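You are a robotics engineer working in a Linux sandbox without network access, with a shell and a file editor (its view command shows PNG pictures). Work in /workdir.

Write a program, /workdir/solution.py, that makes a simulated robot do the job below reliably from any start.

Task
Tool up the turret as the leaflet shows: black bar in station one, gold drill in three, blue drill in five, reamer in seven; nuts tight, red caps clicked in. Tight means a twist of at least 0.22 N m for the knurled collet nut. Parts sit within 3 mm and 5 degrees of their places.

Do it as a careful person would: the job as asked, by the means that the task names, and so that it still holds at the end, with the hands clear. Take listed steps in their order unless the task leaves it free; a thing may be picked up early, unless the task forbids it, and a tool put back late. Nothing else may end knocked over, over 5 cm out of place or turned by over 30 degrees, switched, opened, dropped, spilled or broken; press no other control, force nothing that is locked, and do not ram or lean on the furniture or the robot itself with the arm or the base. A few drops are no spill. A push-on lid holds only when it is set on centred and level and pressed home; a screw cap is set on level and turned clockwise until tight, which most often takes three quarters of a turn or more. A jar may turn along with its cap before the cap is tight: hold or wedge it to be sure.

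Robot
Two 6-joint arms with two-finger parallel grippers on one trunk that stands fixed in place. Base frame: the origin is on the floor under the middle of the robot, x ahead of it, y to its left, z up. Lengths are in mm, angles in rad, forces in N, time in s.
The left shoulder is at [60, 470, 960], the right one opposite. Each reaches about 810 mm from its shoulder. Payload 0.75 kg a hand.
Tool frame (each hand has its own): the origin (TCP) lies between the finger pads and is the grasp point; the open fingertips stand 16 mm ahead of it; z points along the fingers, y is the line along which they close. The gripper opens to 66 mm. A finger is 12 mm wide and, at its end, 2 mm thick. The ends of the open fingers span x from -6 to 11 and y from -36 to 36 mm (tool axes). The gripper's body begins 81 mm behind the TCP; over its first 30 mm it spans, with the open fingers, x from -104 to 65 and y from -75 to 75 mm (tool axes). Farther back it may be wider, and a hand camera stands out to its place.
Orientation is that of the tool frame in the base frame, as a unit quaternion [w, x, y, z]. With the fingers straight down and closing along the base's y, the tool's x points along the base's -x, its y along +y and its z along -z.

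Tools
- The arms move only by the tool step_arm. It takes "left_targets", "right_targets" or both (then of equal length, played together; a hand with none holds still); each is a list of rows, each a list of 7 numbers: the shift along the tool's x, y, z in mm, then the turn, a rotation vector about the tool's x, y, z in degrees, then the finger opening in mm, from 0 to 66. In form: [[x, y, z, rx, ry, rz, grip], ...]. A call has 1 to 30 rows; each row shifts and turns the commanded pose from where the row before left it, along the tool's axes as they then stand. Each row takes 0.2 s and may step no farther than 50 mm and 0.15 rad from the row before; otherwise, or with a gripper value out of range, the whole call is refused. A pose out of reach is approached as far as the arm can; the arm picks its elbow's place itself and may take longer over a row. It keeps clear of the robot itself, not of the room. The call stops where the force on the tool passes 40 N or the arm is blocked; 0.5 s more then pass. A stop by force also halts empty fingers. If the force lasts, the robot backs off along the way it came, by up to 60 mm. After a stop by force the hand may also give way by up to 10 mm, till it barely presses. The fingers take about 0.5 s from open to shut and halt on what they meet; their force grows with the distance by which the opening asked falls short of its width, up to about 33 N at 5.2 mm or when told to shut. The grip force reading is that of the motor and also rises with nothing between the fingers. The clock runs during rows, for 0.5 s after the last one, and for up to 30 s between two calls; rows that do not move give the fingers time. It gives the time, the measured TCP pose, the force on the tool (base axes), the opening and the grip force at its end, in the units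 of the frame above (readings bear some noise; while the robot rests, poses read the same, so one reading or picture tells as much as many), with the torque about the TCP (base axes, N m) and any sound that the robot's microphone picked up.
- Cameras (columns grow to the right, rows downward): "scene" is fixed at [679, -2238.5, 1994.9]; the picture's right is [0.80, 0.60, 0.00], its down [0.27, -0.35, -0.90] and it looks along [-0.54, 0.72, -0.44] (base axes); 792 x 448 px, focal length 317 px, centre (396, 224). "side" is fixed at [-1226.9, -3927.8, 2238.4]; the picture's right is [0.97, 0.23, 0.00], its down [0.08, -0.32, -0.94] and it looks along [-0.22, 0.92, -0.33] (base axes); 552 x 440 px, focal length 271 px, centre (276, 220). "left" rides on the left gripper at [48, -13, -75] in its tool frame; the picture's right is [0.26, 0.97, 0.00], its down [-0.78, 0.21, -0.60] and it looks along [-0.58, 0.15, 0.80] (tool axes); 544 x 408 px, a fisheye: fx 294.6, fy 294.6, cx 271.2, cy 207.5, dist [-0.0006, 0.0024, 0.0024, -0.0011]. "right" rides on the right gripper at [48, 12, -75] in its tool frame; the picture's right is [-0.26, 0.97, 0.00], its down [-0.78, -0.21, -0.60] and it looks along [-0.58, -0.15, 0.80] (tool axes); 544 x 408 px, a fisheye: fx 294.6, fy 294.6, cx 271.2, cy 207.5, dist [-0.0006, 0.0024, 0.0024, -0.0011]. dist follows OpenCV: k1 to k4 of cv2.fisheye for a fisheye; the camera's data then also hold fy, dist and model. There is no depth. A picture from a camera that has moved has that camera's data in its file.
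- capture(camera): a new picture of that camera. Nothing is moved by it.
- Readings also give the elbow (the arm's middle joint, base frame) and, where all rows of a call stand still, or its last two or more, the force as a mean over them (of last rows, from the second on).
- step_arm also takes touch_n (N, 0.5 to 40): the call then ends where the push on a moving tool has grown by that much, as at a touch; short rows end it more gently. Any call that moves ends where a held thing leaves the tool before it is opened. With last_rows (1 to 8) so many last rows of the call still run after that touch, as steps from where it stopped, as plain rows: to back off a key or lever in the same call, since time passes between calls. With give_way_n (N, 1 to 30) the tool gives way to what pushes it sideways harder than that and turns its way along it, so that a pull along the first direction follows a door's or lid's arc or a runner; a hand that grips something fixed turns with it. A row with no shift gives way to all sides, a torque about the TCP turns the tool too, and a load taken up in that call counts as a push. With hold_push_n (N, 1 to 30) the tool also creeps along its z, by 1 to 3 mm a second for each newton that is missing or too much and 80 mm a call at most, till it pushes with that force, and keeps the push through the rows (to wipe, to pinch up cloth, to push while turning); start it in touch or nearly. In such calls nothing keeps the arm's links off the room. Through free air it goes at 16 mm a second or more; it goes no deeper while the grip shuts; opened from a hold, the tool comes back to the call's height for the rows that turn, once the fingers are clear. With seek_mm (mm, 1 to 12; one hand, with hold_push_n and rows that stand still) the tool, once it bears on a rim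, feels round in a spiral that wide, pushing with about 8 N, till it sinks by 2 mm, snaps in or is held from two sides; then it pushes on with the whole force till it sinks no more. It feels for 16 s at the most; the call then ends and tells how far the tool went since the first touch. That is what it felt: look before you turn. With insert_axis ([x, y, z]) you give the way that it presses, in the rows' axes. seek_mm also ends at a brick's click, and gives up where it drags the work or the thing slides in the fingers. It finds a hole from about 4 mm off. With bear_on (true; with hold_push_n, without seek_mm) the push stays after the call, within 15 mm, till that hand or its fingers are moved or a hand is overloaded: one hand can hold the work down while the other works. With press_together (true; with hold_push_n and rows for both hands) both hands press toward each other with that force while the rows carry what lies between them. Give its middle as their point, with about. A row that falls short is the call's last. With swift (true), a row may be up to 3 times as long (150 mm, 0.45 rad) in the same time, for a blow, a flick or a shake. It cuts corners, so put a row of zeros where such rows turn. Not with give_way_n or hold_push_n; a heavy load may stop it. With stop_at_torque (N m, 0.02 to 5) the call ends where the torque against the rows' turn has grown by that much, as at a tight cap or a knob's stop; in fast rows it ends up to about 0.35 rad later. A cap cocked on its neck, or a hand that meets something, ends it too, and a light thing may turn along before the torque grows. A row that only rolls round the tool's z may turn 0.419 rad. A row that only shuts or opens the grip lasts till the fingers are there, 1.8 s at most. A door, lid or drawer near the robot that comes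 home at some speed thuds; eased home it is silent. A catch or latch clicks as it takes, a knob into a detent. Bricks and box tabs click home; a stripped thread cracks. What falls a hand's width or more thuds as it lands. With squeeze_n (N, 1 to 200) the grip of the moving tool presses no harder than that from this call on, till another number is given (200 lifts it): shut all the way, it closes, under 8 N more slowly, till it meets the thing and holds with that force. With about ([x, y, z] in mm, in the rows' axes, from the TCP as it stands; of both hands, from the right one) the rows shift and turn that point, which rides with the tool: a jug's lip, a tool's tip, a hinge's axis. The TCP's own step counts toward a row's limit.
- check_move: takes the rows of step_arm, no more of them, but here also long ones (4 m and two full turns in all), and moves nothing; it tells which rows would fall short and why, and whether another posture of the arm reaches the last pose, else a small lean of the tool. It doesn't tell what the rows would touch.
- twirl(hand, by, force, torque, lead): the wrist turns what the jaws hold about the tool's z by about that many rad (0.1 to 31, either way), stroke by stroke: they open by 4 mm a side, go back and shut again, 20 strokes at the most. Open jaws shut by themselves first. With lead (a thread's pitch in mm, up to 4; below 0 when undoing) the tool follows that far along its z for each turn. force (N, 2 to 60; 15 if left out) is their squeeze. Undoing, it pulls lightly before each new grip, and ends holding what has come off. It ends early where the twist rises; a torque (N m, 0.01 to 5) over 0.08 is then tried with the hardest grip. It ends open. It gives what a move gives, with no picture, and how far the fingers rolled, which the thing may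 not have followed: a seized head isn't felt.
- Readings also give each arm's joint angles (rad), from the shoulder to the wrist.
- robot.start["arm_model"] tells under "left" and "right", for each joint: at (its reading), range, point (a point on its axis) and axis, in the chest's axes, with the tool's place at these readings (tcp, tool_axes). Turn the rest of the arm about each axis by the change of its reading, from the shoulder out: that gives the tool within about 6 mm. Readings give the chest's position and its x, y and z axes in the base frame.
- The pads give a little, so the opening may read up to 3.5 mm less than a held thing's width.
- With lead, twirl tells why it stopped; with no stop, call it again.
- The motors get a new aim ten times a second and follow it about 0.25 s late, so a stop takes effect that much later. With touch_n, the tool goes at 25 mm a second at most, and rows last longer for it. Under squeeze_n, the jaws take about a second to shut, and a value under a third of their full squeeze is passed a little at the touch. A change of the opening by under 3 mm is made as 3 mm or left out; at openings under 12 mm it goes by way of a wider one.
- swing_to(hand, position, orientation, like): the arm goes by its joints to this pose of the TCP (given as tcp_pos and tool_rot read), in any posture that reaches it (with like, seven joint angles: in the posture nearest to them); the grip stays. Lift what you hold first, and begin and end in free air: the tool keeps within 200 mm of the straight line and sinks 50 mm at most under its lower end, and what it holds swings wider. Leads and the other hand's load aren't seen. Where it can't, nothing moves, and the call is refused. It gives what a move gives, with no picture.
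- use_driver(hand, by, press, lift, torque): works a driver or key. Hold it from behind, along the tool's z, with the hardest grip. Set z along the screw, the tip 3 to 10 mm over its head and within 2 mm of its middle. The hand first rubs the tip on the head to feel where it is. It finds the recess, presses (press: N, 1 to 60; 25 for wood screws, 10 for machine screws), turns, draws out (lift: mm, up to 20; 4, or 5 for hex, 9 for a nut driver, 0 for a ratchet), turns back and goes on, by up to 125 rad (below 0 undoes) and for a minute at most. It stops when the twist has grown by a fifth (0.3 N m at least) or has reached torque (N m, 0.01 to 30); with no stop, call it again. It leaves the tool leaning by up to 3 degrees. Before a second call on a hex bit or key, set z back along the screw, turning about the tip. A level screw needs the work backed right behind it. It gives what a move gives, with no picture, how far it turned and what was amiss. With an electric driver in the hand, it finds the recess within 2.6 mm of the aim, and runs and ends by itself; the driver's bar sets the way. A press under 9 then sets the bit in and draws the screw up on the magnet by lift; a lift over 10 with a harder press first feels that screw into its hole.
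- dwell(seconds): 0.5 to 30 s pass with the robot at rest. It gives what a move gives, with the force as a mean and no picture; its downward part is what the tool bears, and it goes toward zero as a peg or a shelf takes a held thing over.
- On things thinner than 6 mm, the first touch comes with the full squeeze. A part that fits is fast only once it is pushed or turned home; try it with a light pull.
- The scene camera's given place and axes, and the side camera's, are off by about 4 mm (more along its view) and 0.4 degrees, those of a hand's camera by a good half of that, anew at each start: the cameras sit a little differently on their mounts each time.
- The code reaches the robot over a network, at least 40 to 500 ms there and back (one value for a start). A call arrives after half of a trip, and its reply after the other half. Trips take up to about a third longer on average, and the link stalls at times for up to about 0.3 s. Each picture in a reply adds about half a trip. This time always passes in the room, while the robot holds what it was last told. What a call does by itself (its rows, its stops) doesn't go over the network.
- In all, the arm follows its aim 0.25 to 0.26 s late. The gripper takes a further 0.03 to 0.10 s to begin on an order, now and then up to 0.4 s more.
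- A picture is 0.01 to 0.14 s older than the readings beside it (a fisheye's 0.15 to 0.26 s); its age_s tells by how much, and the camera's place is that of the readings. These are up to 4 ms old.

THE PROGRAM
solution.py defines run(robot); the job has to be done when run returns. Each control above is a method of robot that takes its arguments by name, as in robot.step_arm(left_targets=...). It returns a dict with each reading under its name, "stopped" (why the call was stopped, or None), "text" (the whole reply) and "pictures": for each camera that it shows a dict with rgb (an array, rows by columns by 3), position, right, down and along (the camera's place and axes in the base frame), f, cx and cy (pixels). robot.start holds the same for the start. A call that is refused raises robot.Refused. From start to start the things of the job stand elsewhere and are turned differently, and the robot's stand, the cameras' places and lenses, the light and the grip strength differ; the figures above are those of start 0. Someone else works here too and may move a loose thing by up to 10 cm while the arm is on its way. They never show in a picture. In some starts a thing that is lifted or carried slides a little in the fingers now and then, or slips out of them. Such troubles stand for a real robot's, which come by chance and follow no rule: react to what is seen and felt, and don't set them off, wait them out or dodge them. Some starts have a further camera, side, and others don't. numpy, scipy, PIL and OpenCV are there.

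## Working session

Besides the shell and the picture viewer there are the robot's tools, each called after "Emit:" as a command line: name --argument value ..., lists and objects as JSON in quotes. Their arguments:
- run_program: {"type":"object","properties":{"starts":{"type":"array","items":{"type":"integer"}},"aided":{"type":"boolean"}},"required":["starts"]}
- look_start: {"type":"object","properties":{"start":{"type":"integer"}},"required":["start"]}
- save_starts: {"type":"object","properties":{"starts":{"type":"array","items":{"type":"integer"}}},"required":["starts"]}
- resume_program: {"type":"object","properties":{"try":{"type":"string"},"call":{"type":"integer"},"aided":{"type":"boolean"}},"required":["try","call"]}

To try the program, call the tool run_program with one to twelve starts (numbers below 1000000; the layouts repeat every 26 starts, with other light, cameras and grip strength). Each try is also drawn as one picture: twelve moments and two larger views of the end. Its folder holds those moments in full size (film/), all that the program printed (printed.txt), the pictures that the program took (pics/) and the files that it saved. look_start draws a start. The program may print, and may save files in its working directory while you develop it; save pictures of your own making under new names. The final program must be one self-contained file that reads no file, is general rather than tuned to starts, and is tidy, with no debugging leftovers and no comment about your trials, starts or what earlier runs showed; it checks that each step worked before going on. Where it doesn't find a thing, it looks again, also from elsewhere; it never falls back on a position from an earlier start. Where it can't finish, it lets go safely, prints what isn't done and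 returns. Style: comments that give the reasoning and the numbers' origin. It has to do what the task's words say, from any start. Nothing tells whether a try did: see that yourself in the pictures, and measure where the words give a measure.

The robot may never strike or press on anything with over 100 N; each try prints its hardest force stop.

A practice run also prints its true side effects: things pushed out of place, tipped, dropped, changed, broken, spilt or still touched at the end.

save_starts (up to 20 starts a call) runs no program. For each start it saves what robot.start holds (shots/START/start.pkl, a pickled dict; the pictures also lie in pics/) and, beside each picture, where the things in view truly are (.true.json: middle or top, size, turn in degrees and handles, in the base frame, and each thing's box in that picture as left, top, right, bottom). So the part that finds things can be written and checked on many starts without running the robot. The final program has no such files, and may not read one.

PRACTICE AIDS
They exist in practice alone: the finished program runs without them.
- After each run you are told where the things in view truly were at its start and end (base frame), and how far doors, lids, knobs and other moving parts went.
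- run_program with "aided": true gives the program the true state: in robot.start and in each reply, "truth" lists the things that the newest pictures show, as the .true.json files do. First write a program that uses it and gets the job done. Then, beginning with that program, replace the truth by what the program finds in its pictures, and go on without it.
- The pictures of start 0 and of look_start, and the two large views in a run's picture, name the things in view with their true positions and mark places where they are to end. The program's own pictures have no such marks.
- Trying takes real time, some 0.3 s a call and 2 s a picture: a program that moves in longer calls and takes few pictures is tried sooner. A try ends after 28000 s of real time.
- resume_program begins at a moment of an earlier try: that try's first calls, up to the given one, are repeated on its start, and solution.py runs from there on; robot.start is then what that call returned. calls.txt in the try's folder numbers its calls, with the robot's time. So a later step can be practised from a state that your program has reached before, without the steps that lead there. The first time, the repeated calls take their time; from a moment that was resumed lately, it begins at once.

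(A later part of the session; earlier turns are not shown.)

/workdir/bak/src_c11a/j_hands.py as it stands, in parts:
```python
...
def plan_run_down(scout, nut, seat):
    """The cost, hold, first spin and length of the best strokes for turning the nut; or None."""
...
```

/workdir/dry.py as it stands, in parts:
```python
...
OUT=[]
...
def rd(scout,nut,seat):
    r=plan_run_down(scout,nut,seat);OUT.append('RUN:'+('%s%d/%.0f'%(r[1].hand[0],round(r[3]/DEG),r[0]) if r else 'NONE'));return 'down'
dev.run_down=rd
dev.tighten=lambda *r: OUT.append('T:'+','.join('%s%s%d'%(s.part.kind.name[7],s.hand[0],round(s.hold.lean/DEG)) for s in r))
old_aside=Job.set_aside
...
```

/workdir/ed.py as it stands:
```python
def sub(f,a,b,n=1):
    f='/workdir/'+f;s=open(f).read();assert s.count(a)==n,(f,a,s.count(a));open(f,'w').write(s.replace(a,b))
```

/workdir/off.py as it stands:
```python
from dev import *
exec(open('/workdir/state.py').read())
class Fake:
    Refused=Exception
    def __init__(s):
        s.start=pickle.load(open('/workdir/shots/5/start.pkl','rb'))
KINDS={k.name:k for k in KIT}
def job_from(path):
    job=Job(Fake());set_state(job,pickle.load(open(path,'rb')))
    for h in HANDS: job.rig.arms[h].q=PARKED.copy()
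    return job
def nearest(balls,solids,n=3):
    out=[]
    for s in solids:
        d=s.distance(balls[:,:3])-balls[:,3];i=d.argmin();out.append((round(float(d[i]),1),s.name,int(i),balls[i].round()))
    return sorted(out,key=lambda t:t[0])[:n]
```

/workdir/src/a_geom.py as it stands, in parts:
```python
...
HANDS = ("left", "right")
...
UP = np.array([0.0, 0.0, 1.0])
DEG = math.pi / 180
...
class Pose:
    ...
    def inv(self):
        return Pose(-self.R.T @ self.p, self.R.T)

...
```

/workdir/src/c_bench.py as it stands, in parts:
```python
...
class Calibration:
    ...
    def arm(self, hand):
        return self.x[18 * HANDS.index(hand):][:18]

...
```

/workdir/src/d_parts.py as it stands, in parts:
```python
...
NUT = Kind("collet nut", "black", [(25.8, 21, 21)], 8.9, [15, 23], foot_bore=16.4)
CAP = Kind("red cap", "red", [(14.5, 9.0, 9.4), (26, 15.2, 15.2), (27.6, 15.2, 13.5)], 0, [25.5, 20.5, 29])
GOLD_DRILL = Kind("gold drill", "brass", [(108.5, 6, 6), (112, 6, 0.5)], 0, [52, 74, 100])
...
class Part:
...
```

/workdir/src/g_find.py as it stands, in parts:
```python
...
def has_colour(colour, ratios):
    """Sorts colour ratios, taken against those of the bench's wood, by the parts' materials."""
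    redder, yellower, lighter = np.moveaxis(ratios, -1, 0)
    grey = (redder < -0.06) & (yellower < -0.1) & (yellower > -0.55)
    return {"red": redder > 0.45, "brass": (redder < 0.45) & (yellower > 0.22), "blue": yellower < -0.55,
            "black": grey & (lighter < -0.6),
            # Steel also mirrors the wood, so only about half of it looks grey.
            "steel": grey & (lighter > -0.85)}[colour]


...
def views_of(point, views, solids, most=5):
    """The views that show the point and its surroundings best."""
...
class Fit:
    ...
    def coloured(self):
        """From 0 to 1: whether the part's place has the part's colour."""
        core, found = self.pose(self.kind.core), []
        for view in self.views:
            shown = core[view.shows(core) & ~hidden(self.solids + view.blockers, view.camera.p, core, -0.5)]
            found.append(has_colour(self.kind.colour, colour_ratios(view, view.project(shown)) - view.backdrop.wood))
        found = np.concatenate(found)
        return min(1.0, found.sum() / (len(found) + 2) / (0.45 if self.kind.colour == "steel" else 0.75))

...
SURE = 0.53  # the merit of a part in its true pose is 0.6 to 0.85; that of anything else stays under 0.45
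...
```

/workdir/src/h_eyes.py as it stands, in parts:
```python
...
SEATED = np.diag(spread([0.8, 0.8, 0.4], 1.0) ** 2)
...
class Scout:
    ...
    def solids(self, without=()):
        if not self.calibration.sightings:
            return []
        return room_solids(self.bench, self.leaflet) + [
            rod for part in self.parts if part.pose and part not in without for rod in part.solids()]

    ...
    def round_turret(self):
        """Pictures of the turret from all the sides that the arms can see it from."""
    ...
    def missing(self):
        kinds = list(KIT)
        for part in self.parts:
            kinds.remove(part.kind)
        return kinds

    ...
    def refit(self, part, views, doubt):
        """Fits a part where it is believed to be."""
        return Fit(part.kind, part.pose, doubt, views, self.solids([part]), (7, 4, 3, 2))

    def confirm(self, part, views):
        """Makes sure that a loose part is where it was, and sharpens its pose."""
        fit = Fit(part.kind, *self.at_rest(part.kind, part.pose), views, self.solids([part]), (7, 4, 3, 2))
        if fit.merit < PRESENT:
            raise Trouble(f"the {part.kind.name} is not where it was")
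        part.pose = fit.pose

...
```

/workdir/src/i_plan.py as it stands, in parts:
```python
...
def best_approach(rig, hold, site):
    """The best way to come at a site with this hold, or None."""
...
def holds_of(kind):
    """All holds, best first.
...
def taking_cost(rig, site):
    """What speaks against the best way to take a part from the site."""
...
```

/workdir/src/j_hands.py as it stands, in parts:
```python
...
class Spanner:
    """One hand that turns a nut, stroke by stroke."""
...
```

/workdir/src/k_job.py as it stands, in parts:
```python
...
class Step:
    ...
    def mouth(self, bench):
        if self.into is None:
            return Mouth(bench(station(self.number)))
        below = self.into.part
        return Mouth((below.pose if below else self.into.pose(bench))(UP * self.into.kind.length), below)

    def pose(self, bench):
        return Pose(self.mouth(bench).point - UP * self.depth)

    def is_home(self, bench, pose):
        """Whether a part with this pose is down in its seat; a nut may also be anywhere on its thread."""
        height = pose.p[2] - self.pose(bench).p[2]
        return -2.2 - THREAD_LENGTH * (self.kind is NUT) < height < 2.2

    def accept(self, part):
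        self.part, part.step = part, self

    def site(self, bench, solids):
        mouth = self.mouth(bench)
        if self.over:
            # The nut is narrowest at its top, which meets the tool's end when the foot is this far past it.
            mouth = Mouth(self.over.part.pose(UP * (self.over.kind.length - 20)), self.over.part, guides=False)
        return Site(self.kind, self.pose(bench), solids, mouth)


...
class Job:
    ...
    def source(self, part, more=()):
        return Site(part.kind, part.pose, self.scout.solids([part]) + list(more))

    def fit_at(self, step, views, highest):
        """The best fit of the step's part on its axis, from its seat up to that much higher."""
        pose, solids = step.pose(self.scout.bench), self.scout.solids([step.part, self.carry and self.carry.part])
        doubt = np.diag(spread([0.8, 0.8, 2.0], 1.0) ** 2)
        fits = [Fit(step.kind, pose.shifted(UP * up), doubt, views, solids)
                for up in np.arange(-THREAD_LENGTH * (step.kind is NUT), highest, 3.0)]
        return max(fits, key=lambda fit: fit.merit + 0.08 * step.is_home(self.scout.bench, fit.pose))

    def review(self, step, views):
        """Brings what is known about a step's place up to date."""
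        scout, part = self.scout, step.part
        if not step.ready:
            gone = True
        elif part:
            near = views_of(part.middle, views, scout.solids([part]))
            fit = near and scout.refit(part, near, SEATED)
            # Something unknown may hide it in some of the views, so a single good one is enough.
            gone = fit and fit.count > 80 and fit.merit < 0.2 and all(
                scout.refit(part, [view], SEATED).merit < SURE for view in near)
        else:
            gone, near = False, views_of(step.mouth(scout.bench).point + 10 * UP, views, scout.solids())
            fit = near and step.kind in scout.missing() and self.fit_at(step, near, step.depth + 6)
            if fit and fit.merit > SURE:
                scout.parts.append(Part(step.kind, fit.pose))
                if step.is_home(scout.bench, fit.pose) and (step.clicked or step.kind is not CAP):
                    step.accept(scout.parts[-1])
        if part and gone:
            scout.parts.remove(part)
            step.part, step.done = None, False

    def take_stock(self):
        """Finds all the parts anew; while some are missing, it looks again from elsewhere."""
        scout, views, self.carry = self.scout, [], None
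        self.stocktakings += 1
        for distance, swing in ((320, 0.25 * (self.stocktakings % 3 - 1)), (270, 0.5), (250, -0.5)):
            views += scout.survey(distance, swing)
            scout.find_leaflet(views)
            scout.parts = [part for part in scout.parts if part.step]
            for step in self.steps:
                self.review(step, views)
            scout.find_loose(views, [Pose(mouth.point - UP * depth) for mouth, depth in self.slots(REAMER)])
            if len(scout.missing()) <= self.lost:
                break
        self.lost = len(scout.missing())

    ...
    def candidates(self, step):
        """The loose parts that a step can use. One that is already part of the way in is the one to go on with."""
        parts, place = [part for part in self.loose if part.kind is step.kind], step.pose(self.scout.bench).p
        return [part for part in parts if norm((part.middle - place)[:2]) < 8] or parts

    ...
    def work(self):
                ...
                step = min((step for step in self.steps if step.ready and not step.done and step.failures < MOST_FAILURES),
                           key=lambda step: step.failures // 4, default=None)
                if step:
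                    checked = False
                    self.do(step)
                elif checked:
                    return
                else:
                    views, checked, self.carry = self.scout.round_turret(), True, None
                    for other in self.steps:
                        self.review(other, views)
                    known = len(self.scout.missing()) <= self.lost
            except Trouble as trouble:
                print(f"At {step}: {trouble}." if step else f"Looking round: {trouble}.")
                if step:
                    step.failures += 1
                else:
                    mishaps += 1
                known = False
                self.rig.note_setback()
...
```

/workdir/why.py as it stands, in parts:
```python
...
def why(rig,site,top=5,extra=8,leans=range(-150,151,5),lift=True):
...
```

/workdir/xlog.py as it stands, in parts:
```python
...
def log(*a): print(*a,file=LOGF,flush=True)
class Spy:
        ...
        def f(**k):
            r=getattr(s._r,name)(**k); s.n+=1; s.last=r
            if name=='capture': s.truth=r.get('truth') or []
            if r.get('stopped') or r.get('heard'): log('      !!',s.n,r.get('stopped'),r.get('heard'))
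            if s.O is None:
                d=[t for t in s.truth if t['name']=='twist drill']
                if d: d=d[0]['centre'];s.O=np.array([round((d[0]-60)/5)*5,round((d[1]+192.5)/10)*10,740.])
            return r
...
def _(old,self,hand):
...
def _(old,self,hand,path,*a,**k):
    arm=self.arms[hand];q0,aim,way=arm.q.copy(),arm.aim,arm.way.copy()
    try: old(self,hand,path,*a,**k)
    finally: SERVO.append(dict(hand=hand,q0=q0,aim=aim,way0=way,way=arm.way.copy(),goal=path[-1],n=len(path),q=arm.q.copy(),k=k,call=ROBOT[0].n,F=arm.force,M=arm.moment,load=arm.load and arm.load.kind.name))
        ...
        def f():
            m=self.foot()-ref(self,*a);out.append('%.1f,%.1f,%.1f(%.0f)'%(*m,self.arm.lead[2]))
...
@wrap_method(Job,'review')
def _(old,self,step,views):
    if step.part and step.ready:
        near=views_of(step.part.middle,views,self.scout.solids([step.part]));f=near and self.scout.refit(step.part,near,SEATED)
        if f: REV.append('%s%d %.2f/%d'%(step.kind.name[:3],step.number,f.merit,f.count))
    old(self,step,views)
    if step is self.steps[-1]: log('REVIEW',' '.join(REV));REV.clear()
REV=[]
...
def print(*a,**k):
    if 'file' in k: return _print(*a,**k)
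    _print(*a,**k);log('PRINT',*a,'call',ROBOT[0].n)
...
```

```bash
cd /workdir; cp -r src bak/src_c12a; cat > e1.py <<'EOF'
from ed import sub
sub('src/k_job.py','''    def review(self, step, views):
        """Brings what is known about a step's place up to date."""
        scout, part = self.scout, step.part
        if not step.ready:
            gone = True
        elif part:
            near = views_of(part.middle, views, scout.solids([part]))
            fit = near and scout.refit(part, near, SEATED)
            # Something unknown may hide it in some of the views, so a single good one is enough.
            gone = fit and fit.count > 80 and fit.merit < 0.2 and all(
                scout.refit(part, [view], SEATED).merit < SURE for view in near)
        else:
            gone, near = False, views_of(step.mouth(scout.bench).point + 10 * UP, views, scout.solids())
            fit = near and step.kind in scout.missing() and self.fit_at(step, near, step.depth + 6)
            if fit and fit.merit > SURE:
                scout.parts.append(Part(step.kind, fit.pose))
                if step.is_home(scout.bench, fit.pose) and (step.clicked or step.kind is not CAP):
                    step.accept(scout.parts[-1])
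        if part and gone:
            scout.parts.remove(part)
            step.part, step.done = None, False
''','''    def review(self, views):
        """Brings what is known about the turret up to date."""
        scout = self.scout
        for step in reversed(self.steps):
            # What lies under another part hardly shows, but it is there as long as that one is.
            covered = any(other.part and step in (other.into, other.over) for other in self.steps)
            if step.part and not covered and scout.is_gone(step.part, views):
                scout.parts.remove(step.part)
                step.part, step.done = None, False
        for step in self.steps:
            if step.ready and not step.part and step.kind in scout.missing():
                near = views_of(step.mouth(scout.bench).point + 10 * UP, views, scout.solids())
                fit = near and self.fit_at(step, near, step.depth + 6)
                if fit and fit.merit > SURE:
                    scout.parts.append(Part(step.kind, fit.pose))
                    if step.is_home(scout.bench, fit.pose) and (step.clicked or step.kind is not CAP):
                        step.accept(scout.parts[-1])
''')
sub('src/k_job.py','''            for step in self.steps:
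                self.review(step, views)
''','''            self.review(views)
''')
sub('src/k_job.py','''                    views, checked, self.carry = self.scout.round_turret(), True, None
                    for other in self.steps:
                        self.review(other, views)
''','''                    checked, self.carry = True, None
                    self.review(self.scout.round_turret())
''')
sub('src/h_eyes.py','''    def confirm(self, part, views):''','''    def is_gone(self, part, views):
        """Whether the views show that a part is no longer in its seat."""
        near = views_of(part.middle, views, self.solids([part]))
        fit = near and self.refit(part, near, SEATED)
        # Something unknown may hide it in some of the views, so a single good one is enough.
        return fit and fit.count > 80 and fit.merit < 0.2 and all(self.refit(part, [view], SEATED).merit < SURE for view in near)

    def confirm(self, part, views):''')
sub('src/g_find.py','"black": grey & (lighter < -0.6),','"black": grey & (lighter < -0.5),')
sub('src/g_find.py','(0.45 if self.kind.colour == "steel" else 0.75))','{"steel": 0.45, "black": 0.6}.get(self.kind.colour, 0.75))')
sub('xlog.py','''def _(old,self,step,views):
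    if step.part and step.ready:
        near=views_of(step.part.middle,views,self.scout.solids([step.part]));f=near and self.scout.refit(step.part,near,SEATED)
        if f: REV.append('%s%d %.2f/%d'%(step.kind.name[:3],step.number,f.merit,f.count))
    old(self,step,views)
    if step is self.steps[-1]: log('REVIEW',' '.join(REV));REV.clear()''','''def _(old,self,views):
    for step in self.steps:
      if step.part:
        near=views_of(step.part.middle,views,self.scout.solids([step.part]));f=near and self.scout.refit(step.part,near,SEATED)
        if f: REV.append('%s%d %.2f/%d'%(step.kind.name[:3],step.number,f.merit,f.count))
    old(self,views)
    log('REVIEW',' '.join(REV));REV.clear()''')
sub('dry.py','''    r=plan_run_down(scout,nut,seat);OUT.append('RUN:'+('%s%d/%.0f'%(r[1].hand[0],round(r[3]/DEG),r[0]) if r else 'NONE'));return 'down'
dev.run_down=rd
dev.tighten=lambda *r: OUT.append('T:'+','.join('%s%s%d'%(s.part.kind.name[7],s.hand[0],round(s.hold.lean/DEG)) for s in r))''','''    s=Spanner(scout,nut,seat,(3,5,8,12,18,24),lambda h,sp,st:2*math.pi/st);OUT.append('RUN:%s%d'%(s.hand[0],round(s.stroke/DEG)));return 'down'
dev.run_down=rd
dev.tighten=lambda *r: None''')
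EOF
python3 e1.py; cat ed.py; cat dev.py; cat t30.py | head -50; grep -n "PRINT\|^DO\|STOCK" runs/057_start149/log.txt | head -50
```

```text
def sub(f,a,b,n=1):
    f='/workdir/'+f;s=open(f).read();assert s.count(a)==n,(f,a,s.count(a));open(f,'w').write(s.replace(a,b))
import glob,pickle,sys,time,json
for f in sorted(glob.glob('/workdir/src/*.py')): exec(compile(open(f).read(),f,'exec'))
from mont import mont
np.set_printoptions(precision=2,suppress=True,linewidth=200)
def given(p): return Pose(p['position'],Rotation.from_matrix(np.array([p['right'],p['down'],p['along']]).T).as_matrix())
def mounts_of(S): return {h:forward(h,np.array(S['arm_model'][h]['at'])[REAL_JOINTS]).inv()@given(S['pictures'][h]) for h in HANDS}
def load(run):
    L=pickle.load(open(f'runs/{run}/log.pkl','rb'));S=L[0][2];M=mounts_of(S);V=[]
    for n,k,r in L:
        for h,p in r['pictures'].items():
            if h in HANDS:
                q=np.array(r[h+'_joint angles'])[REAL_JOINTS]
                v=View(h,p,q,r[h+'_gripper_width']);v.given=given(p);v.reply=r;V.append(v)
    return S,M,V
def draw(v,E=None,cam=None,s=1.8,gamma=1,mask=False,col=(0,255,0)):
    im=cv2.resize((255*(v.rgb[...,::-1]/255)**gamma).astype(np.uint8),None,fx=s,fy=s,interpolation=cv2.INTER_CUBIC)
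    if mask:
        m=cv2.resize(v.free*255,im.shape[1::-1]);im[cv2.Canny(m,50,100)>0]=(0,0,255)
    if E is not None: dots(im,v,E.points,cam,s,col)
    return im
def dots(im,v,X,cam=None,s=1.8,col=(0,255,0)):
    for u in (v.project(X,cam)+.5)*s-.5:
        if np.abs(u).max()<5000: cv2.circle(im,(int(round(u[0]*8)),int(round(u[1]*8))),6,col,-1,cv2.LINE_AA,3)
def views(run):
    out=[]
    for d in pickle.load(open(f'runs/{run}/views.pkl','rb')):
        d['pic']=dict(d['pic'],rgb=cv2.imdecode(d['pic']['jpg'],1)) if 'jpg' in d['pic'] else d['pic'];v=View(d['hand'],d['pic'],d['q'],d['opening']);v.mount=Pose(*d['mount']);v.place(Pose(*d['camera']),v.mount);v.mask_fingers(v.mount);v.anchored=d['anchored'];v.d=d
        v.blockers=[Balls('o',np.c_[d['other'],d['otherr']])] if d.get('other') is not None else []
        out.append(v)
    return out
def crop(v,c,half=45,size=300,gamma=.8):
    """virtual pinhole looking at c, upright"""
    z=unit(c-v.camera.p);x=unit(cross(z,UP)) if abs(z[2])<.999 else np.array([0,1.,0]);y=cross(z,x)
    g=(np.arange(size)+.5)/size*2*half-half
    P=c+g[None,:,None]*x+g[:,None,None]*y
    im=sample(v.rgb,v.project(P),cv2.INTER_CUBIC)
    d=norm(c-v.camera.p)
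    def pr(X):
        Y=X-v.camera.p;k=d/(Y@z);return (np.stack([Y@x*k,Y@y*k],-1)+half)/(2*half)*size-.5
    return (255*(im[...,::-1]/255)**gamma).astype(np.uint8).copy(),pr
def pts(im,U,col=(0,255,0),r=5):
    for u in U:
        if np.abs(u).max()<5000: cv2.circle(im,(int(round(u[0]*8)),int(round(u[1]*8))),r,col,-1,cv2.LINE_AA,3)
KN={'boring holder':BORING_HOLDER,'collet holder':COLLET_HOLDER,'reducing sleeve':SLEEVE,'spring collet':COLLET,'knurled collet nut':NUT,'blanking cap':CAP,'twist drill':GOLD_DRILL,'boring bar':BLACK_BAR,'reamer':REAMER,'short spot drill':BLUE_DRILL}
def truth_of(V):
    T={(t['name'],tuple(t['centre'])):t for v in V for t in v.d['truth'] or []}
    d=[t for t in T.values() if t['name']=='twist drill'][0]['centre']
    O=np.array([round((d[0]-60)/5)*5,round((d[1]+192.5)/10)*10,740.])
    return [dict(t,c=np.array(t['centre'])-O,kind=KN.get(t['name']),foot=t['foot_top_z'][0]-740) for t in T.values()]
from dev import *
V=views(sys.argv[1]);ims=[]
for i in map(int,sys.argv[2:]):
    v=V[i];im=draw(v,s=1.4,gamma=.8)
    for n,p in v.d['parts']:
        k=[k for k in KIT if k.name==n][0];E=k.edges(Pose(*p),v.camera.p,4.0);dots(im,v,E.points,s=1.4)
    if v.d['held']:
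        k=[k for k in KIT if k.name==v.d['held'][0]][0];E=k.edges(v.tool@Pose(*v.d['held'][1]),v.camera.p,2.0);dots(im,v,E.points,s=1.4,col=(255,255,0))
    cv2.putText(im,str(i),(10,30),0,1,(0,255,255),2);ims.append(im)
if len(ims)>1 and len(ims)%2: ims.append(ims[0]*0)
cv2.imwrite('v/a.png',ims[0] if len(ims)==1 else np.vstack([np.hstack(ims[k:k+2]) for k in range(0,len(ims),2)]))
2:STOCK missing [] odd [('red cap', array([-109., -129.,   14.]), 180)] call 61
4:DO the red cap of station 2 2 f 0
16:DO the red cap of station 4 4 f 0
18:PRINT At the red cap of station 4: a red cap has been moved. call 102
20:STOCK missing [] odd [('spring collet', array([  97., -137.,   19.]), 4), ('red cap', array([-109., -129.,   14.]), 180)] call 140
22:DO the red cap of station 4 4 f 1
34:DO the red cap of station 6 6 f 0
46:DO the red cap of station 8 8 f 0
47:PRINT At the red cap of station 8: there is no way to fetch it. call 214
49:STOCK missing [] odd [('red cap', array([-109., -128.,   14.]), 180)] call 252
51:DO the red cap of station 8 8 f 1
52:PRINT At the red cap of station 8: there is no way to fetch it. call 252
54:STOCK missing [] odd [('red cap', array([-109., -129.,   14.]), 180)] call 290
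56:DO the red cap of station 8 8 f 2
57:PRINT At the red cap of station 8: there is no way to fetch it. call 290
59:STOCK missing [] odd [('red cap', array([-109., -128.,   14.]), 180)] call 328
61:DO the red cap of station 8 8 f 3
62:PRINT At the red cap of station 8: there is no way to fetch it. call 328
64:STOCK missing [] odd [('red cap', array([-109., -128.,   14.]), 180)] call 366
66:DO the collet holder of station 7 7 f 0
76:DO the collet holder of station 3 3 f 0
86:DO the spring collet of station 7 7 f 0
97:DO the spring collet of station 3 3 f 0
108:DO the reamer of station 7 7 f 0
119:DO the gold drill of station 3 3 f 0
130:DO the collet nut of station 7 7 f 0
168:DO the collet nut of station 3 3 f 0
212:DO the boring holder of station 5 5 f 0
229:DO the boring holder of station 1 1 f 0
239:DO the reducing sleeve of station 5 5 f 0
253:PRINT At the reducing sleeve of station 5: the right arm was stopped in row 3 (right hand): the force on the tool passed its limit at 40 N (the readings are from after the stop); the commanded pose is now the measured one. call 1314
256:STOCK missing [] odd [('red cap', array([-109., -129.,   14.]), 180)] call 1352
258:DO the reducing sleeve of station 5 5 f 1
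260:DO the reducing sleeve of station 1 1 f 0
271:DO the blue drill of station 5 5 f 0
282:DO the black bar of station 1 1 f 0
293:DO the red cap of station 8 8 f 4
294:PRINT At the red cap of station 8: there is no way to fetch it. call 1478
296:STOCK missing [] odd [('red cap', array([-109., -129.,   14.]), 180)] call 1516
298:PRINT Not done: the red cap of station 8. call 1531
```

```bash
cd /workdir; sed -n 1,140p src/c_bench.py
```

```text
# ------------------------------------------------------------------------------- the fixtures
# Measured from calibrated hand camera pictures, in the bench's frame: its origin is on the table
# under the turret's middle, and station one lies towards -x.
TURRET_TOP, TURRET_APOTHEM, STATION_CIRCLE, STATION_RADIUS = 62.0, 116.1, 83.0, 10.25
HUB_RADIUS, HUB_TOP = 32.6, 65.3
OCTAGON = [TURRET_APOTHEM / math.cos(math.pi / 8) * flat((k + 0.5) * math.pi / 4)[:2] for k in range(8)]
# name: outline, top, holes, their radius
RACKS = {
    "holder rack": (rectangle(-45.3, 115.3, 164.8, 325.4), 43.6,
                    [(x, y) for x in (-5.1, 74.8) for y in (204.8, 284.7)], 10.8),
    "small rack": (rectangle(-137.1, -12.7, -414.4, -165.5), 22.0,
                   [(x, y) for x in (-44.4, -106.2) for y in (-196.7, -258.5, -320.3, -382.1)], 10.65),
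    "tool rack": (rectangle(32.3, 87.8, -385.2, -164.5), 33.0, [], 0.0)}
TOOL_SLOTS = [np.array([60.0, y, 5.0]) for y in (-192.5, -247.5, -302.5, -357.5)]
TABLE = rectangle(-215, 480, -595, 595)
LEAFLET_WIDTH, LEAFLET_DEPTH, LEAFLET_HEIGHT = 420.0, 193.0, 265.0


def station(number):
    """The middle of a station's mouth; they count counter-clockwise from the front."""
    return TURRET_TOP * UP - STATION_CIRCLE * flat((number - 1) * math.pi / 4)


def fixture_solids(bench):
    return [Prism("turret", bench, OCTAGON, 0, TURRET_TOP),
            Prism("turret base", bench, rectangle(-100, 100, -100, 100), 0, 10),
            Rod("hub", bench(UP * TURRET_TOP), UP, HUB_TOP - TURRET_TOP, HUB_RADIUS)
            ] + [Prism(name, bench, rack[0], 0, rack[1]) for name, rack in RACKS.items()]


def room_solids(bench, leaflet):
    """The bench with all that stands on and round it; leaflet is the middle of its front edge."""
    half, slope = LEAFLET_WIDTH / 2, math.hypot(LEAFLET_DEPTH, LEAFLET_HEIGHT)
    sheet = bench @ leaflet @ Pose(np.zeros(3), about_y(math.atan2(LEAFLET_DEPTH, LEAFLET_HEIGHT)))
    return fixture_solids(bench) + [
        Prism("leaflet", sheet, rectangle(-2, 30, -half, half), 0, slope),
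        Prism("leaflet base", bench @ leaflet, rectangle(0, LEAFLET_DEPTH, -half, half), 0, 4),
        Prism("table", bench, TABLE, -60, 0),
        Prism("tool chest", bench, rectangle(-50, 500, 625, 1400), -700, 235)]


def outline(corners, z, bright_inside):
    lines = []
    for a, b in zip(corners, np.roll(corners, -1, 0)):
        way = unit([*(b - np.asarray(a)), 0])
        lines.append(Edges.line([*a, z] + 3 * way, [*b, z] - 3 * way, 6, bright_inside * cross(way, UP)))
    return Edges.joined(lines)


@lru_cache(maxsize=None)
def fixture_edges():
    edges = [outline(OCTAGON, TURRET_TOP, 0), Edges.circle(UP * HUB_TOP, HUB_RADIUS, 36, 1)]
    edges += [Edges.circle(station(n), STATION_RADIUS, 18, 1) for n in range(1, 9)]
    for corners, top, holes, radius in RACKS.values():
        edges.append(outline(corners, top, 1))
        edges += [Edges.circle(np.array([*hole, top]), radius, 12, 1) for hole in holes]
    return Edges.joined(edges)


def visible_fixture_edges(view, bench, solids):
    edges = fixture_edges().moved(bench)
    eye = view.camera.p
    # The hub's near rim lies between two dark faces; only its far half is an edge of the picture.
    on_hub = np.abs(edges.points[:, 2] - bench.p[2] - HUB_TOP) < 0.5
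    edges = edges[~(on_hub & (((eye - edges.points) * edges.side).sum(1) < 0))]
    edges = edges[view.shows(edges.points)]
    lifted = edges.points + 0.6 * UP
    return edges[~hidden(fixture_solids(bench), eye, lifted) & ~hidden(solids, eye, lifted, 2.0)]


def find_turret(view, top):
    """Looks for the ring of black station mouths, as it would lie on the level z = top.

    Returns the pixels of the mouths, their station numbers and the ring's middle; or None.
    """
    size = 1.5
    xs, ys = np.arange(150, 850, size), np.arange(-450, 450, size)
    grid = np.stack([*np.meshgrid(xs, ys, indexing="ij"), np.full((len(xs), len(ys)), top)], -1)
    pixels = view.project(grid)
    grey = sample(view.image, pixels).max(-1)
    free = sample(view.free, pixels, cv2.INTER_NEAREST)
    # Closing with a disc wider than a mouth gives the brightness of the steel round it.
    around = cv2.morphologyEx(grey, cv2.MORPH_CLOSE, cv2.getStructuringElement(cv2.MORPH_ELLIPSE, (23, 23)))
    _, _, boxes, centres = cv2.connectedComponentsWithStats(((grey < 0.6 * around) & (free > 0)).astype(np.uint8))
    area = boxes[:, 4] * size ** 2 / (math.pi * STATION_RADIUS ** 2)
    fill, aspect = boxes[:, 4] / np.maximum(boxes[:, 2] * boxes[:, 3], 1), boxes[:, 2] / np.maximum(boxes[:, 3], 1)
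    keep = (area > 0.5) & (area < 1.7) & (fill > 0.65) & (aspect > 0.65) & (aspect < 1.55)
    spots = np.c_[xs[0] + centres[keep, 1] * size, ys[0] + centres[keep, 0] * size] @ [1, 1j]
    ring = np.array([station(n)[:2] @ [1, 1j] for n in range(1, 9)])
    best = None
    for a in spots:
        for b in spots:
            for n in range(8):
                # Two spots taken as the next but one stations fix the ring's size and turn. The
                # camera's pose is some degrees off as yet, so both may be off too.
                scale = (b - a) / (ring[(n + 2) % 8] - ring[n])
                if not 0.85 < abs(scale) < 1.18 or abs(np.angle(scale)) > math.pi / 8:
                    continue
                middle = a - scale * ring[n]
                gaps = np.abs(middle + scale * ring[:, None] - spots)
                hit = gaps.min(1) < 9
                merit = hit.sum() - gaps.min(1)[hit].mean() / 9
                if hit.sum() >= 5 and (best is None or merit > best[0]):
                    best = merit, spots[gaps.argmin(1)[hit]], np.flatnonzero(hit) + 1, middle
    if best is None:
        return None
    _, found, numbers, middle = best
    points = np.c_[found.real, found.imag, np.full(len(found), top)]
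    return view.project(points), numbers, np.array([middle.real, middle.imag, top])


# -------------------------------------------------------------------------------- calibration
def spread(mm, degrees):
    return np.r_[np.broadcast_to(mm, 3), np.broadcast_to(degrees, 3) * DEG]


class Calibration:
    """Where hands, cameras and bench truly are, from every picture that shows the fixtures.

    The readings come from the motors. What they are off by is, to about 0.1 degrees and 0.3 mm,
    a fixed angle at each joint. Each arm thus has 18 unknowns: six joint offsets, the camera's
    place on its mount and the arm's on the trunk. The bench has four: its place and its turn.
    So that what has been found stays valid, the bench is kept where it was first seen, and what
    is learnt of its place moves the robot instead.
    """

    ARM_DOUBT = np.r_[np.array([1.5, 1.0, 1.0, 4.0, 3.0, 4.0]) * DEG, spread([2, 2, 3], 0.3), spread(2.0, 0.3)]
    BENCH_DOUBT = np.array([500, 500, 30, 0.3])
    PICTURE_DOUBT = np.diag(spread(0.5, 0.12) ** 2)  # play in the joints, steps of their encoders

    def __init__(self):
        self.guess = np.zeros(40)
        self.x = np.zeros(40)
        self.prior = np.diag(np.r_[self.ARM_DOUBT, self.ARM_DOUBT, self.BENCH_DOUBT] ** -2.0)
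        self.doubt = np.linalg.inv(self.prior)
        self.sightings = []
        self.mount_sightings = []
        self.bench = Pose(np.zeros(3))
```

```bash
cd /workdir; ulimit -v 3000000; cat > t70.py <<'EOF'
from why import *
job=job_from('runs/057_start149/state_4.pkl');sc=job.scout;B=sc.bench;rig=job.rig
print(B.p)
for p in job.loose: print(p.kind.name,B.inv()(p.middle).round(),p.pose.R[2,2].round(2))
p=[p for p in job.loose if p.kind is CAP][0]
s=job.source(p);print('cost',taking_cost(rig,s),s.lift)
for h in holds_of(CAP):
    a=best_approach(rig,h,s)
    if a: print(h.key,round(h.lean/DEG),'%.1f %.1f'%(h.cost,a.cost),round(a.spin/DEG))
why(rig,s)
EOF
python3 t70.py; ls runs/057_start149 runs/057_start149/film | head -40
```

```text
[493.47 -18.38 740.  ]
blue drill [  60. -357.   45.] 1.0
reamer [  60. -302.   55.] 1.0
black bar [  60. -247.   53.] 1.0
gold drill [  60. -192.   61.] 1.0
collet nut [237. 245.  13.] 1.0
boring holder [157. 258.  34.] 1.0
boring holder [ 69. 394.  34.] 1.0
reducing sleeve [  99. -433.   19.] 1.0
reducing sleeve [-151.   88.   19.] 1.0
collet holder [-131.  276.   38.] 1.0
collet nut [-170.  199.   13.] 1.0
spring collet [  97. -137.   19.] 1.0
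spring collet [-148. -161.   19.] 1.0
collet holder [-109.  377.   38.] 1.0
red cap [-109. -129.   14.] -1.0
cost inf 22.0
    gap 0.3 ('right', 150, 20.5, 120, np.float64(1.76), np.float64(0.6)) small rack ball 29 pose 5
    gap 0.3 ('right', 150, 20.5, 280, np.float64(1.56), np.float64(0.5)) table ball 50 pose 5
    gap 0.3 ('right', 150, 20.5, 275, np.float64(1.62), np.float64(0.5)) table ball 50 pose 5
    gap 0.3 ('right', 150, 20.5, 270, np.float64(1.67), np.float64(0.5)) table ball 50 pose 5
    gap 0.1 ('right', 145, 20.5, 270, np.float64(1.66), np.float64(0.6)) turret ball 90 pose 5
    2648 reachable
runs/057_start149:
calls.txt
film
film.png
log.txt
pics
printed.txt
servo.pkl
solution.py
state_0.pkl
state_1.pkl
state_10.pkl
state_11.pkl
state_12.pkl
state_13.pkl
state_14.pkl
state_15.pkl
state_16.pkl
state_17.pkl
state_18.pkl
state_19.pkl
state_2.pkl
state_20.pkl
state_21.pkl
state_22.pkl
state_23.pkl
state_3.pkl
state_4.pkl
state_5.pkl
state_6.pkl
state_7.pkl
state_8.pkl
state_9.pkl
views.pkl

runs/057_start149/film:
00_0s.png
01_59s.png
02_132s.png
03_209s.png
```

```bash
cd /workdir; ulimit -v 3000000; python3 - <<'EOF'
from ed import sub
sub('src/d_parts.py','0, [25.5, 20.5, 29])','0, [25.5, 20.5, 29, 5])')
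EOF
python3 t70.py | tail -n +17; timeout 500 python3 dry.py runs/057_start149/state_4.pkl 19 19:1 3 3:1
```

```text
cost 12.008067495586959 22.0
('right', 2.094, 5, 10.0) 120 10.7 11.8 260
('left', 2.269, 5, 10.0) 130 11.2 3.6 270
('right', 2.269, 5, 10.0) 130 11.2 0.8 270
('left', 2.443, 5, 10.0) 140 11.8 4.5 280
('right', 2.443, 5, 10.0) 140 11.8 0.6 100
('right', 2.618, 5, 10.0) 150 12.3 0.5 280
('left', -2.094, 5, 10.0) -120 17.9 4.0 90
('right', -2.094, 5, 10.0) -120 17.9 0.9 90
('left', -2.269, 5, 10.0) -130 18.4 3.8 90
('right', -2.269, 5, 10.0) -130 18.4 0.7 280
('left', -2.443, 5, 10.0) -140 18.9 4.7 100
('right', -2.443, 5, 10.0) -140 18.9 0.6 280
('right', -2.618, 5, 10.0) -150 19.4 0.5 100
    gap 10.0 ('left', -140, 5, 100, np.float64(0.73), np.float64(4.6)) turret ball 85 pose 5
    gap 10.0 ('right', -150, 5, 90, np.float64(1.67), np.float64(0.5)) spring collet ball 41 pose 5
    gap 10.0 ('right', -150, 5, 95, np.float64(1.62), np.float64(0.5)) spring collet ball 35 pose 5
    gap 10.0 ('right', -150, 5, 100, np.float64(1.57), np.float64(0.5)) turret ball 85 pose 5
    gap 10.0 ('right', -150, 5, 275, np.float64(1.5), np.float64(0.5)) turret ball 45 pose 5
    3660 reachable
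runs/057_start149/state_4.pkl [493. -18.] 29s   coln3:[aside borh l30/0+0 ] l50h23/9+4 RUN:r180
19 [495. -30.] 12s   coln3:[aside borh l30/0+0 ] l50h23/5+4 RUN:r180
19:1 [495. -30.] 12s   coln3:[aside borh l30/0+0 ] l50h23/5+4 RUN:r180
3 [545.  20.] 21s   borh5:l40h67/0+23  reds5:r30/0+0 l40/1+14  reds1:r50h42/8+1
3:1 [545.  20.] 17s   borh5:l40h67/0+24  reds5:NONE(there is no way to fetch it) [ 190. -210.   20.]
```

```bash
cd /workdir; grep -n "PRINT\|^DO\|STOCK\|^TAKE\| PUT\|ASIDE\|DRAG" runs/057_start133/log.txt | cut -c1-170 | sed -n 1,90p
```

```text
2:STOCK missing [] odd [] call 61
4:DO the red cap of station 2 2 f 0
5:TAKE red cap right lean 30 h26 spin 310 open 46 cost 0.2 [-157.9 -189.5    0.3] lift 27.0 call 61 t 95.4
8: PUT [-58.7 -58.7  47.5] spin 20 cost 0.3 lift 37.0 w 28.2 call 75
16:DO the red cap of station 4 4 f 0
17:TAKE red cap right lean 40 h26 spin 310 open 46 cost 0.3 [-161.6 -281.8    0.4] lift 22.0 call 98 t 157.0
20: PUT [ 58.7 -58.7  47.5] spin 20 cost 0.9 lift 37.0 w 28.2 call 111
28:DO the red cap of station 6 6 f 0
29:TAKE red cap left lean 30 h26 spin 90 open 46 cost 0.5 [-153.   -53.3    0.4] lift 22.0 call 137 t 207.1
32: PUT [58.7 58.7 47.5] spin 320 cost 0.8 lift 37.0 w 28.5 call 153
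40:DO the red cap of station 8 8 f 0
41:TAKE red cap right lean 40 h26 spin 150 open 46 cost 0.5 [-126.9 -115.2    0.5] lift 22.0 call 175 t 255.5
44: PUT [-58.7  58.7  47.5] spin 70 cost 1.0 lift 37.0 w 28.2 call 192
52:DO the collet holder of station 7 7 f 0
53:TAKE collet holder left lean 30 h65 spin 320 open 48 cost 0.2 [-181.6  324.8   -0.9] lift 22.0 call 215 t 307.1
55:PRINT At the collet holder of station 7: the fingers did not close on the collet holder. call 226
57:STOCK missing [] odd [('collet holder', array([-117.,  400.,   23.]), 68)] call 267
59:DO the collet holder of station 7 7 f 1
60:TAKE collet holder left lean 30 h65 spin 0 open 48 cost 1.0 [-93.3 426.    8.9] lift 22.0 call 267 t 381.7
63: PUT [ 0.  83.  25.5] spin 310 cost 0.1 lift 62.0 w 30.4 call 283
69:DO the collet holder of station 3 3 f 0
70:TAKE collet holder left lean 50 h65 spin 280 open 48 cost 1.7 [114.6 108.8   0. ] lift 27.0 call 310 t 453.2
73: PUT [  0.  -83.   25.5] spin 290 cost 2.9 lift 62.0 w 31.3 call 325
79:DO the spring collet of station 7 7 f 0
80:TAKE spring collet right lean 60 h36 spin 50 open 40 cost 1.2 [  82.3 -444.5   -0.5] lift 22.0 call 347 t 497.9
83: PUT [ 0.7 82.2 75.7] spin 30 cost 4.7 lift 47.0 w 22.9 call 362
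90:DO the spring collet of station 3 3 f 0
91:TAKE spring collet right lean 40 h36 spin 210 open 40 cost 3.0 [ 210.6 -370.2   -0.6] lift 22.0 call 385 t 552.2
94: PUT [  0.4 -83.4  76.3] spin 10 cost 0.5 lift 47.0 w 22.9 call 402
101:DO the reamer of station 7 7 f 0
102:TAKE reamer right lean 60 h52 spin 120 open 28 cost 1.4 [  60.8 -301.8    4. ] lift 52.0 call 423 t 600.1
105: PUT [-0.  83.3 75.9] spin 30 cost 4.3 lift 62.0 w 10.8 call 439
112:DO the gold drill of station 3 3 f 0
113:TAKE gold drill right lean 30 h52 spin 310 open 28 cost 0.3 [  60.  -192.4    4.8] lift 52.0 call 465 t 651.2
116: PUT [  0.  -82.5  76.4] spin 40 cost 0.0 lift 62.0 w 10.8 call 481
123:DO the collet nut of station 7 7 f 0
124:TAKE collet nut left lean 30 h15 spin 70 open 58 cost 0.3 [-92.1 154.8   0. ] lift 22.0 call 504 t 696.4
127: PUT [ 0.7 82.2 97.7] spin 320 cost 0.0 lift 102.0 w 41.2 call 520
162:DO the collet nut of station 3 3 f 0
163:TAKE collet nut left lean 60 h15 spin 280 open 58 cost 1.3 [ 19.5 419.5  -0. ] lift 22.0 call 739 t 1086.2
166: PUT [  0.4 -83.4  98.3] spin 340 cost 2.3 lift 112.0 w 40.0 call 753
205:DO the boring holder of station 5 5 f 0
206:PRINT At the boring holder of station 5: there is no way to fetch it. call 990
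208:STOCK missing [] odd [] call 1024
210:DO the boring holder of station 5 5 f 1
211:PRINT At the boring holder of station 5: there is no way to fetch it. call 1024
213:STOCK missing [] odd [] call 1062
215:DO the boring holder of station 5 5 f 2
216:PRINT At the boring holder of station 5: there is no way to fetch it. call 1062
218:STOCK missing [] odd [] call 1100
220:DO the boring holder of station 5 5 f 3
221:PRINT At the boring holder of station 5: there is no way to fetch it. call 1100
223:STOCK missing [] odd [] call 1134
225:DO the boring holder of station 1 1 f 0
226:TAKE boring holder right lean 30 h54 spin 250 open 62 cost 0.1 [-166.6   88.8   -0.2] lift 22.0 call 1134 t 1688.4
229: PUT [-83.    0.   25.5] spin 50 cost 0.0 lift 62.0 w 45.3 call 1150
235:DO the reducing sleeve of station 1 1 f 0
236:TAKE reducing sleeve right lean 30 h38 spin 80 open 46 cost 0.2 [ -63.1 -433.9   -0.3] lift 22.0 call 1173 t 1739.6
239: PUT [-82.9   0.6  66.6] spin 50 cost 0.0 lift 52.0 w 27.0 call 1187
246:DO the black bar of station 1 1 f 0
247:TAKE black bar right lean 30 h52 spin 160 open 28 cost 0.4 [  61.  -247.3    4.3] lift 52.0 call 1213 t 1791.0
250: PUT [-82.9   0.2  67.6] spin 50 cost 0.0 lift 62.0 w 10.8 call 1229
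257:DO the boring holder of station 5 5 f 4
258:PRINT At the boring holder of station 5: there is no way to fetch it. call 1254
260:STOCK missing [] odd [] call 1292
262:PRINT Not done: the boring holder of station 5; the reducing sleeve of station 5; the blue drill of station 5. call 1307
```

```bash
cd /workdir; ulimit -v 3000000; grep -n "^STATE" runs/057_start133/log.txt | sed -n 12,16p; sed -n 1,400p src/a_geom.py | grep -n -A75 "the arms"; 
```

```text
122:STATE 11 call 504 t 696.4
161:STATE 12 call 739 t 1086.2
204:STATE 13 call 990 t 1457.3
209:STATE 14 call 1024 t 1503.6
214:STATE 15 call 1062 t 1567.4
```

```bash
cd /workdir; sed -n 150,264p src/a_geom.py
```

```text
def forward(hand, q):
    return links(hand, q)[0]


def jacobian(hand, q, point=None):
    """Shift of the point (the TCP if none is given) and turn of the tool for each joint."""
    tool, places, axes = links(hand, q)
    lever = (tool.p if point is None else point) - places[[0, 0, 1, 2, 2, 2]]
    return np.hstack([cross(axes, lever), axes]).T


def inverse(hand, pose):
    """The joint angles for a tool pose, elbow up and wrist bent down; None if it is too far."""
    s = MIRROR[hand]
    w = pose.p - pose.R[:, 2] * WRIST_TO_TCP - SHOULDER[hand]
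    upper, offset = norm(UPPER_ARM), math.atan2(UPPER_ARM[0], UPPER_ARM[2])
    c = (w @ w - upper ** 2 - FOREARM ** 2) / (2 * upper * FOREARM)
    if abs(c) > 1:
        return None
    bend = math.acos(c)
    swing = heading(w)
    lift = (math.atan2(math.hypot(w[0], w[1]), w[2]) - offset
            - math.atan2(FOREARM * math.sin(bend), upper + FOREARM * c))
    M = (about_z(swing) @ about_y(lift + bend + offset)).T @ pose.R
    return np.array([s * swing, lift, bend + offset, s * math.atan2(M[1, 2], M[0, 2]),
                     math.acos(max(-1.0, min(1.0, M[2, 2]))), s * math.atan2(M[2, 1], -M[2, 0])])


def joint_room(q):
    """How far the nearest joint is from the end of its usable range; below 0 outside it."""
    return -1.0 if q is None else float(min((q - JOINT_LOW).min(), (JOINT_HIGH - q).min()))


def beyond_reserve(q):
    return q is None or bool(((q < JOINT_LOW - JOINT_RESERVE) | (q > JOINT_HIGH + JOINT_RESERVE)).any())


# ------------------------------------------------------------------------------------ solids
class Prism:
    """An upright convex prism; corners go counter-clockwise in the frame of the pose."""

    def __init__(self, name, pose, corners, low, high):
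        self.name, self.pose, self.low, self.high = name, pose, low, high
        self.corners = np.asarray(corners, float)
        sides = np.roll(self.corners, -1, 0) - self.corners
        out = np.c_[sides[:, 1], -sides[:, 0], np.zeros(len(sides))]
        out /= np.linalg.norm(out, axis=1)[:, None]
        self.normals = np.vstack([out, UP, -UP]) @ pose.R.T
        self.offsets = np.r_[(out[:, :2] * self.corners).sum(1), high, -low] + self.normals @ pose.p
        middle = self.corners.mean(0)
        self.centre = pose([*middle, (low + high) / 2])
        self.reach = math.hypot(np.linalg.norm(self.corners - middle, axis=1).max(), (high - low) / 2)

    def distance(self, points):
        d = points @ self.normals.T - self.offsets
        side, top = d[..., :-2].max(-1), d[..., -2:].max(-1)
        return np.where((side > 0) & (top > 0), np.hypot(side, top), np.maximum(side, top))

    def hides(self, eye, points, grow=0.0):
        """Whether the line from the eye to each point passes through the solid."""
        gap = self.offsets + grow - self.normals @ eye
        rate = (points - eye) @ self.normals.T
        t = gap / np.where(np.abs(rate) < 1e-9, 1e-9, rate)
        enter = np.where(rate < 0, t, 0).max(-1)
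        leave = np.where(rate >= 0, t, 1).min(-1)
        return np.maximum(enter, 0) < np.minimum(leave, 1)


class Rod:
    """A cylinder from the foot along the axis."""

    def __init__(self, name, foot, axis, length, radius):
        self.name, self.foot, self.axis, self.length, self.radius = name, foot, axis, length, radius
        self.centre = foot + axis * length / 2
        self.reach = math.hypot(radius, length / 2)

    def distance(self, points):
        d = points - self.centre
        along = d @ self.axis
        side = np.sqrt(np.maximum((d * d).sum(-1) - along ** 2, 0)) - self.radius
        end = np.abs(along) - self.length / 2
        return np.where((side > 0) & (end > 0), np.hypot(side, end), np.maximum(side, end))

    def hides(self, eye, points, grow=0.0):
        e, d = eye - self.centre, points - eye
        e_along, d_along = e @ self.axis, d @ self.axis
        d_along = np.where(np.abs(d_along) < 1e-9, 1e-9, d_along)
        a = np.maximum((d * d).sum(-1) - d_along ** 2, 1e-9)
        b = d @ e - d_along * e_along
        disc = b * b - a * (e @ e - e_along ** 2 - (self.radius + grow) ** 2)
        root = np.sqrt(np.maximum(disc, 0))
        half = self.length / 2 + grow
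        t1, t2 = (-half - e_along) / d_along, (half - e_along) / d_along
        enter = np.maximum(np.maximum((-b - root) / a, np.minimum(t1, t2)), 0)
        leave = np.minimum(np.minimum((-b + root) / a, np.maximum(t1, t2)), 1)
        return (disc > 0) & (enter < leave)


def rectangle(x0, x1, y0, y1):
    return [(x0, y0), (x1, y0), (x1, y1), (x0, y1)]


def hidden(solids, eye, points, grow=0.0):
    out = np.zeros(points.shape[:-1], bool)
    if out.size == 0:
        return out
    cloud = points.reshape(-1, 3)
    middle = cloud.mean(0)
    spread = np.sqrt(((cloud - middle) ** 2).sum(1).max())
    sight = middle - eye
    for solid in solids:
        t = min(1.0, max(0.0, (solid.centre - eye) @ sight / (sight @ sight)))
        if norm(eye + t * sight - solid.centre) < solid.reach + spread + 2 * abs(grow):
            out |= solid.hides(eye, points, grow)
    return out
```

```bash
cd /workdir; sed -n 112,150p src/a_geom.py; ulimit -v 3000000; cat > t71.py <<'EOF'
from why import *
job=job_from('runs/057_start133/state_13.pkl');sc=job.scout;B=sc.bench;rig=job.rig
print(B.p,[ (h,(sc.calibration.arm(h)[:6]/DEG).round(1),sc.calibration.trunks[h].p) for h in HANDS])
st=job.steps[12];print(st)
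p=job.candidates(st)[0]
s=st.site(B,sc.solids([p]));print('cost',taking_cost(rig,s),s.lift)
why(rig,s,8,leans=range(-90,100,5))
EOF
python3 t71.py
```

```text
def aimed(towards, lean):
    """Tool axes with the fingers down, leaning so that they point towards that heading.

    The fingers close level. With a lean above 0 the camera is under the hand.
    """
    return about_z(towards) @ about_y(-lean) @ np.diag([-1.0, 1.0, -1.0])


# -------------------------------------------------------------------------------- kinematics
# The links of robot.start["arm_model"], folded back to zero joint angles: a shoulder, an offset
# elbow and a wrist whose three axes meet. The arms are mirror images, hence the sign.
UPPER_ARM = np.array([59.6, 0.0, 300.0])
FOREARM, WRIST_TO_TCP = 300.0, 199.7
MIRROR = {"left": -1, "right": 1}
SHOULDER = {"left": np.array([60.0, 470.0, 960.0]), "right": np.array([60.0, -470.0, 960.0])}
REAL_JOINTS = [0, 1, 3, 4, 5, 6]  # the third of the seven readings is no joint
# Plans keep within the joints' ranges less a reserve, which is for the corrections on the way. The
# elbow and the wrist also keep from going straight, where a small move needs a large one of a joint.
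JOINT_LOW = np.array([-1.9, -1.7, 0.38, -2.9, 0.20, -2.97])
JOINT_HIGH = np.array([1.9, 1.18, 2.95, 2.9, 2.14, 2.97])
JOINT_RESERVE = np.array([0.07, 0.07, 0.15, 0.07, 0.07, 0.07])


def links(hand, q):
    """The tool's pose, the joints' places (shoulder, elbow, wrist) and their six axes."""
    s = MIRROR[hand]
    R1 = about_z(s * q[0])
    R2 = R1 @ about_y(q[1])
    R3 = R2 @ about_y(q[2])
    R4 = R3 @ about_z(s * q[3])
    R6 = R4 @ about_y(q[4]) @ about_z(s * q[5])
    elbow = SHOULDER[hand] + R2 @ UPPER_ARM
    wrist = elbow + R3[:, 2] * FOREARM
    axes = np.array([s * UP, R1[:, 1], R1[:, 1], s * R3[:, 2], R4[:, 1], s * R6[:, 2]])
    return Pose(wrist + R6[:, 2] * WRIST_TO_TCP, R6), np.array([SHOULDER[hand], elbow, wrist]), axes


def forward(hand, q):
[566.95  21.5  740.  ] [('left', array([-1.6,  0.3,  0.1,  5.1, -0.2, -0.3]), array([28.63,  3.9 ,  1.6 ])), ('right', array([ 0.8,  0.3, -0.2, -3. ,  0.6, -1.2]), array([24.12,  0.57, -1.41]))]
the boring holder of station 5
cost inf 62.0
    gap -0.1 ('left', 40, 67, 320, np.float64(0.38), np.float64(14.7)) reamer ball 105 pose 2
    gap -1.7 ('left', 40, 54, 325, np.float64(0.44), np.float64(12.7)) reamer ball 96 pose 2
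    gap -3.8 ('left', -40, 67, 150, np.float64(0.5), np.float64(10.8)) reamer ball 88 pose 2
    gap -4.0 ('left', 40, 54, 330, np.float64(0.39), np.float64(14.5)) reamer ball 95 pose 2
    gap -5.3 ('left', -40, 67, 155, np.float64(0.43), np.float64(13.1)) reamer ball 89 pose 2
    gap -7.1 ('left', 40, 54, 320, np.float64(0.44), np.float64(12.3)) collet nut ball 116 pose 5
    gap -7.1 ('left', 45, 67, 320, np.float64(0.68), np.float64(3.8)) collet nut ball 116 pose 5
    gap -7.2 ('left', 45, 67, 325, np.float64(0.68), np.float64(4.0)) reamer ball 96 pose 2
    710 reachable
```

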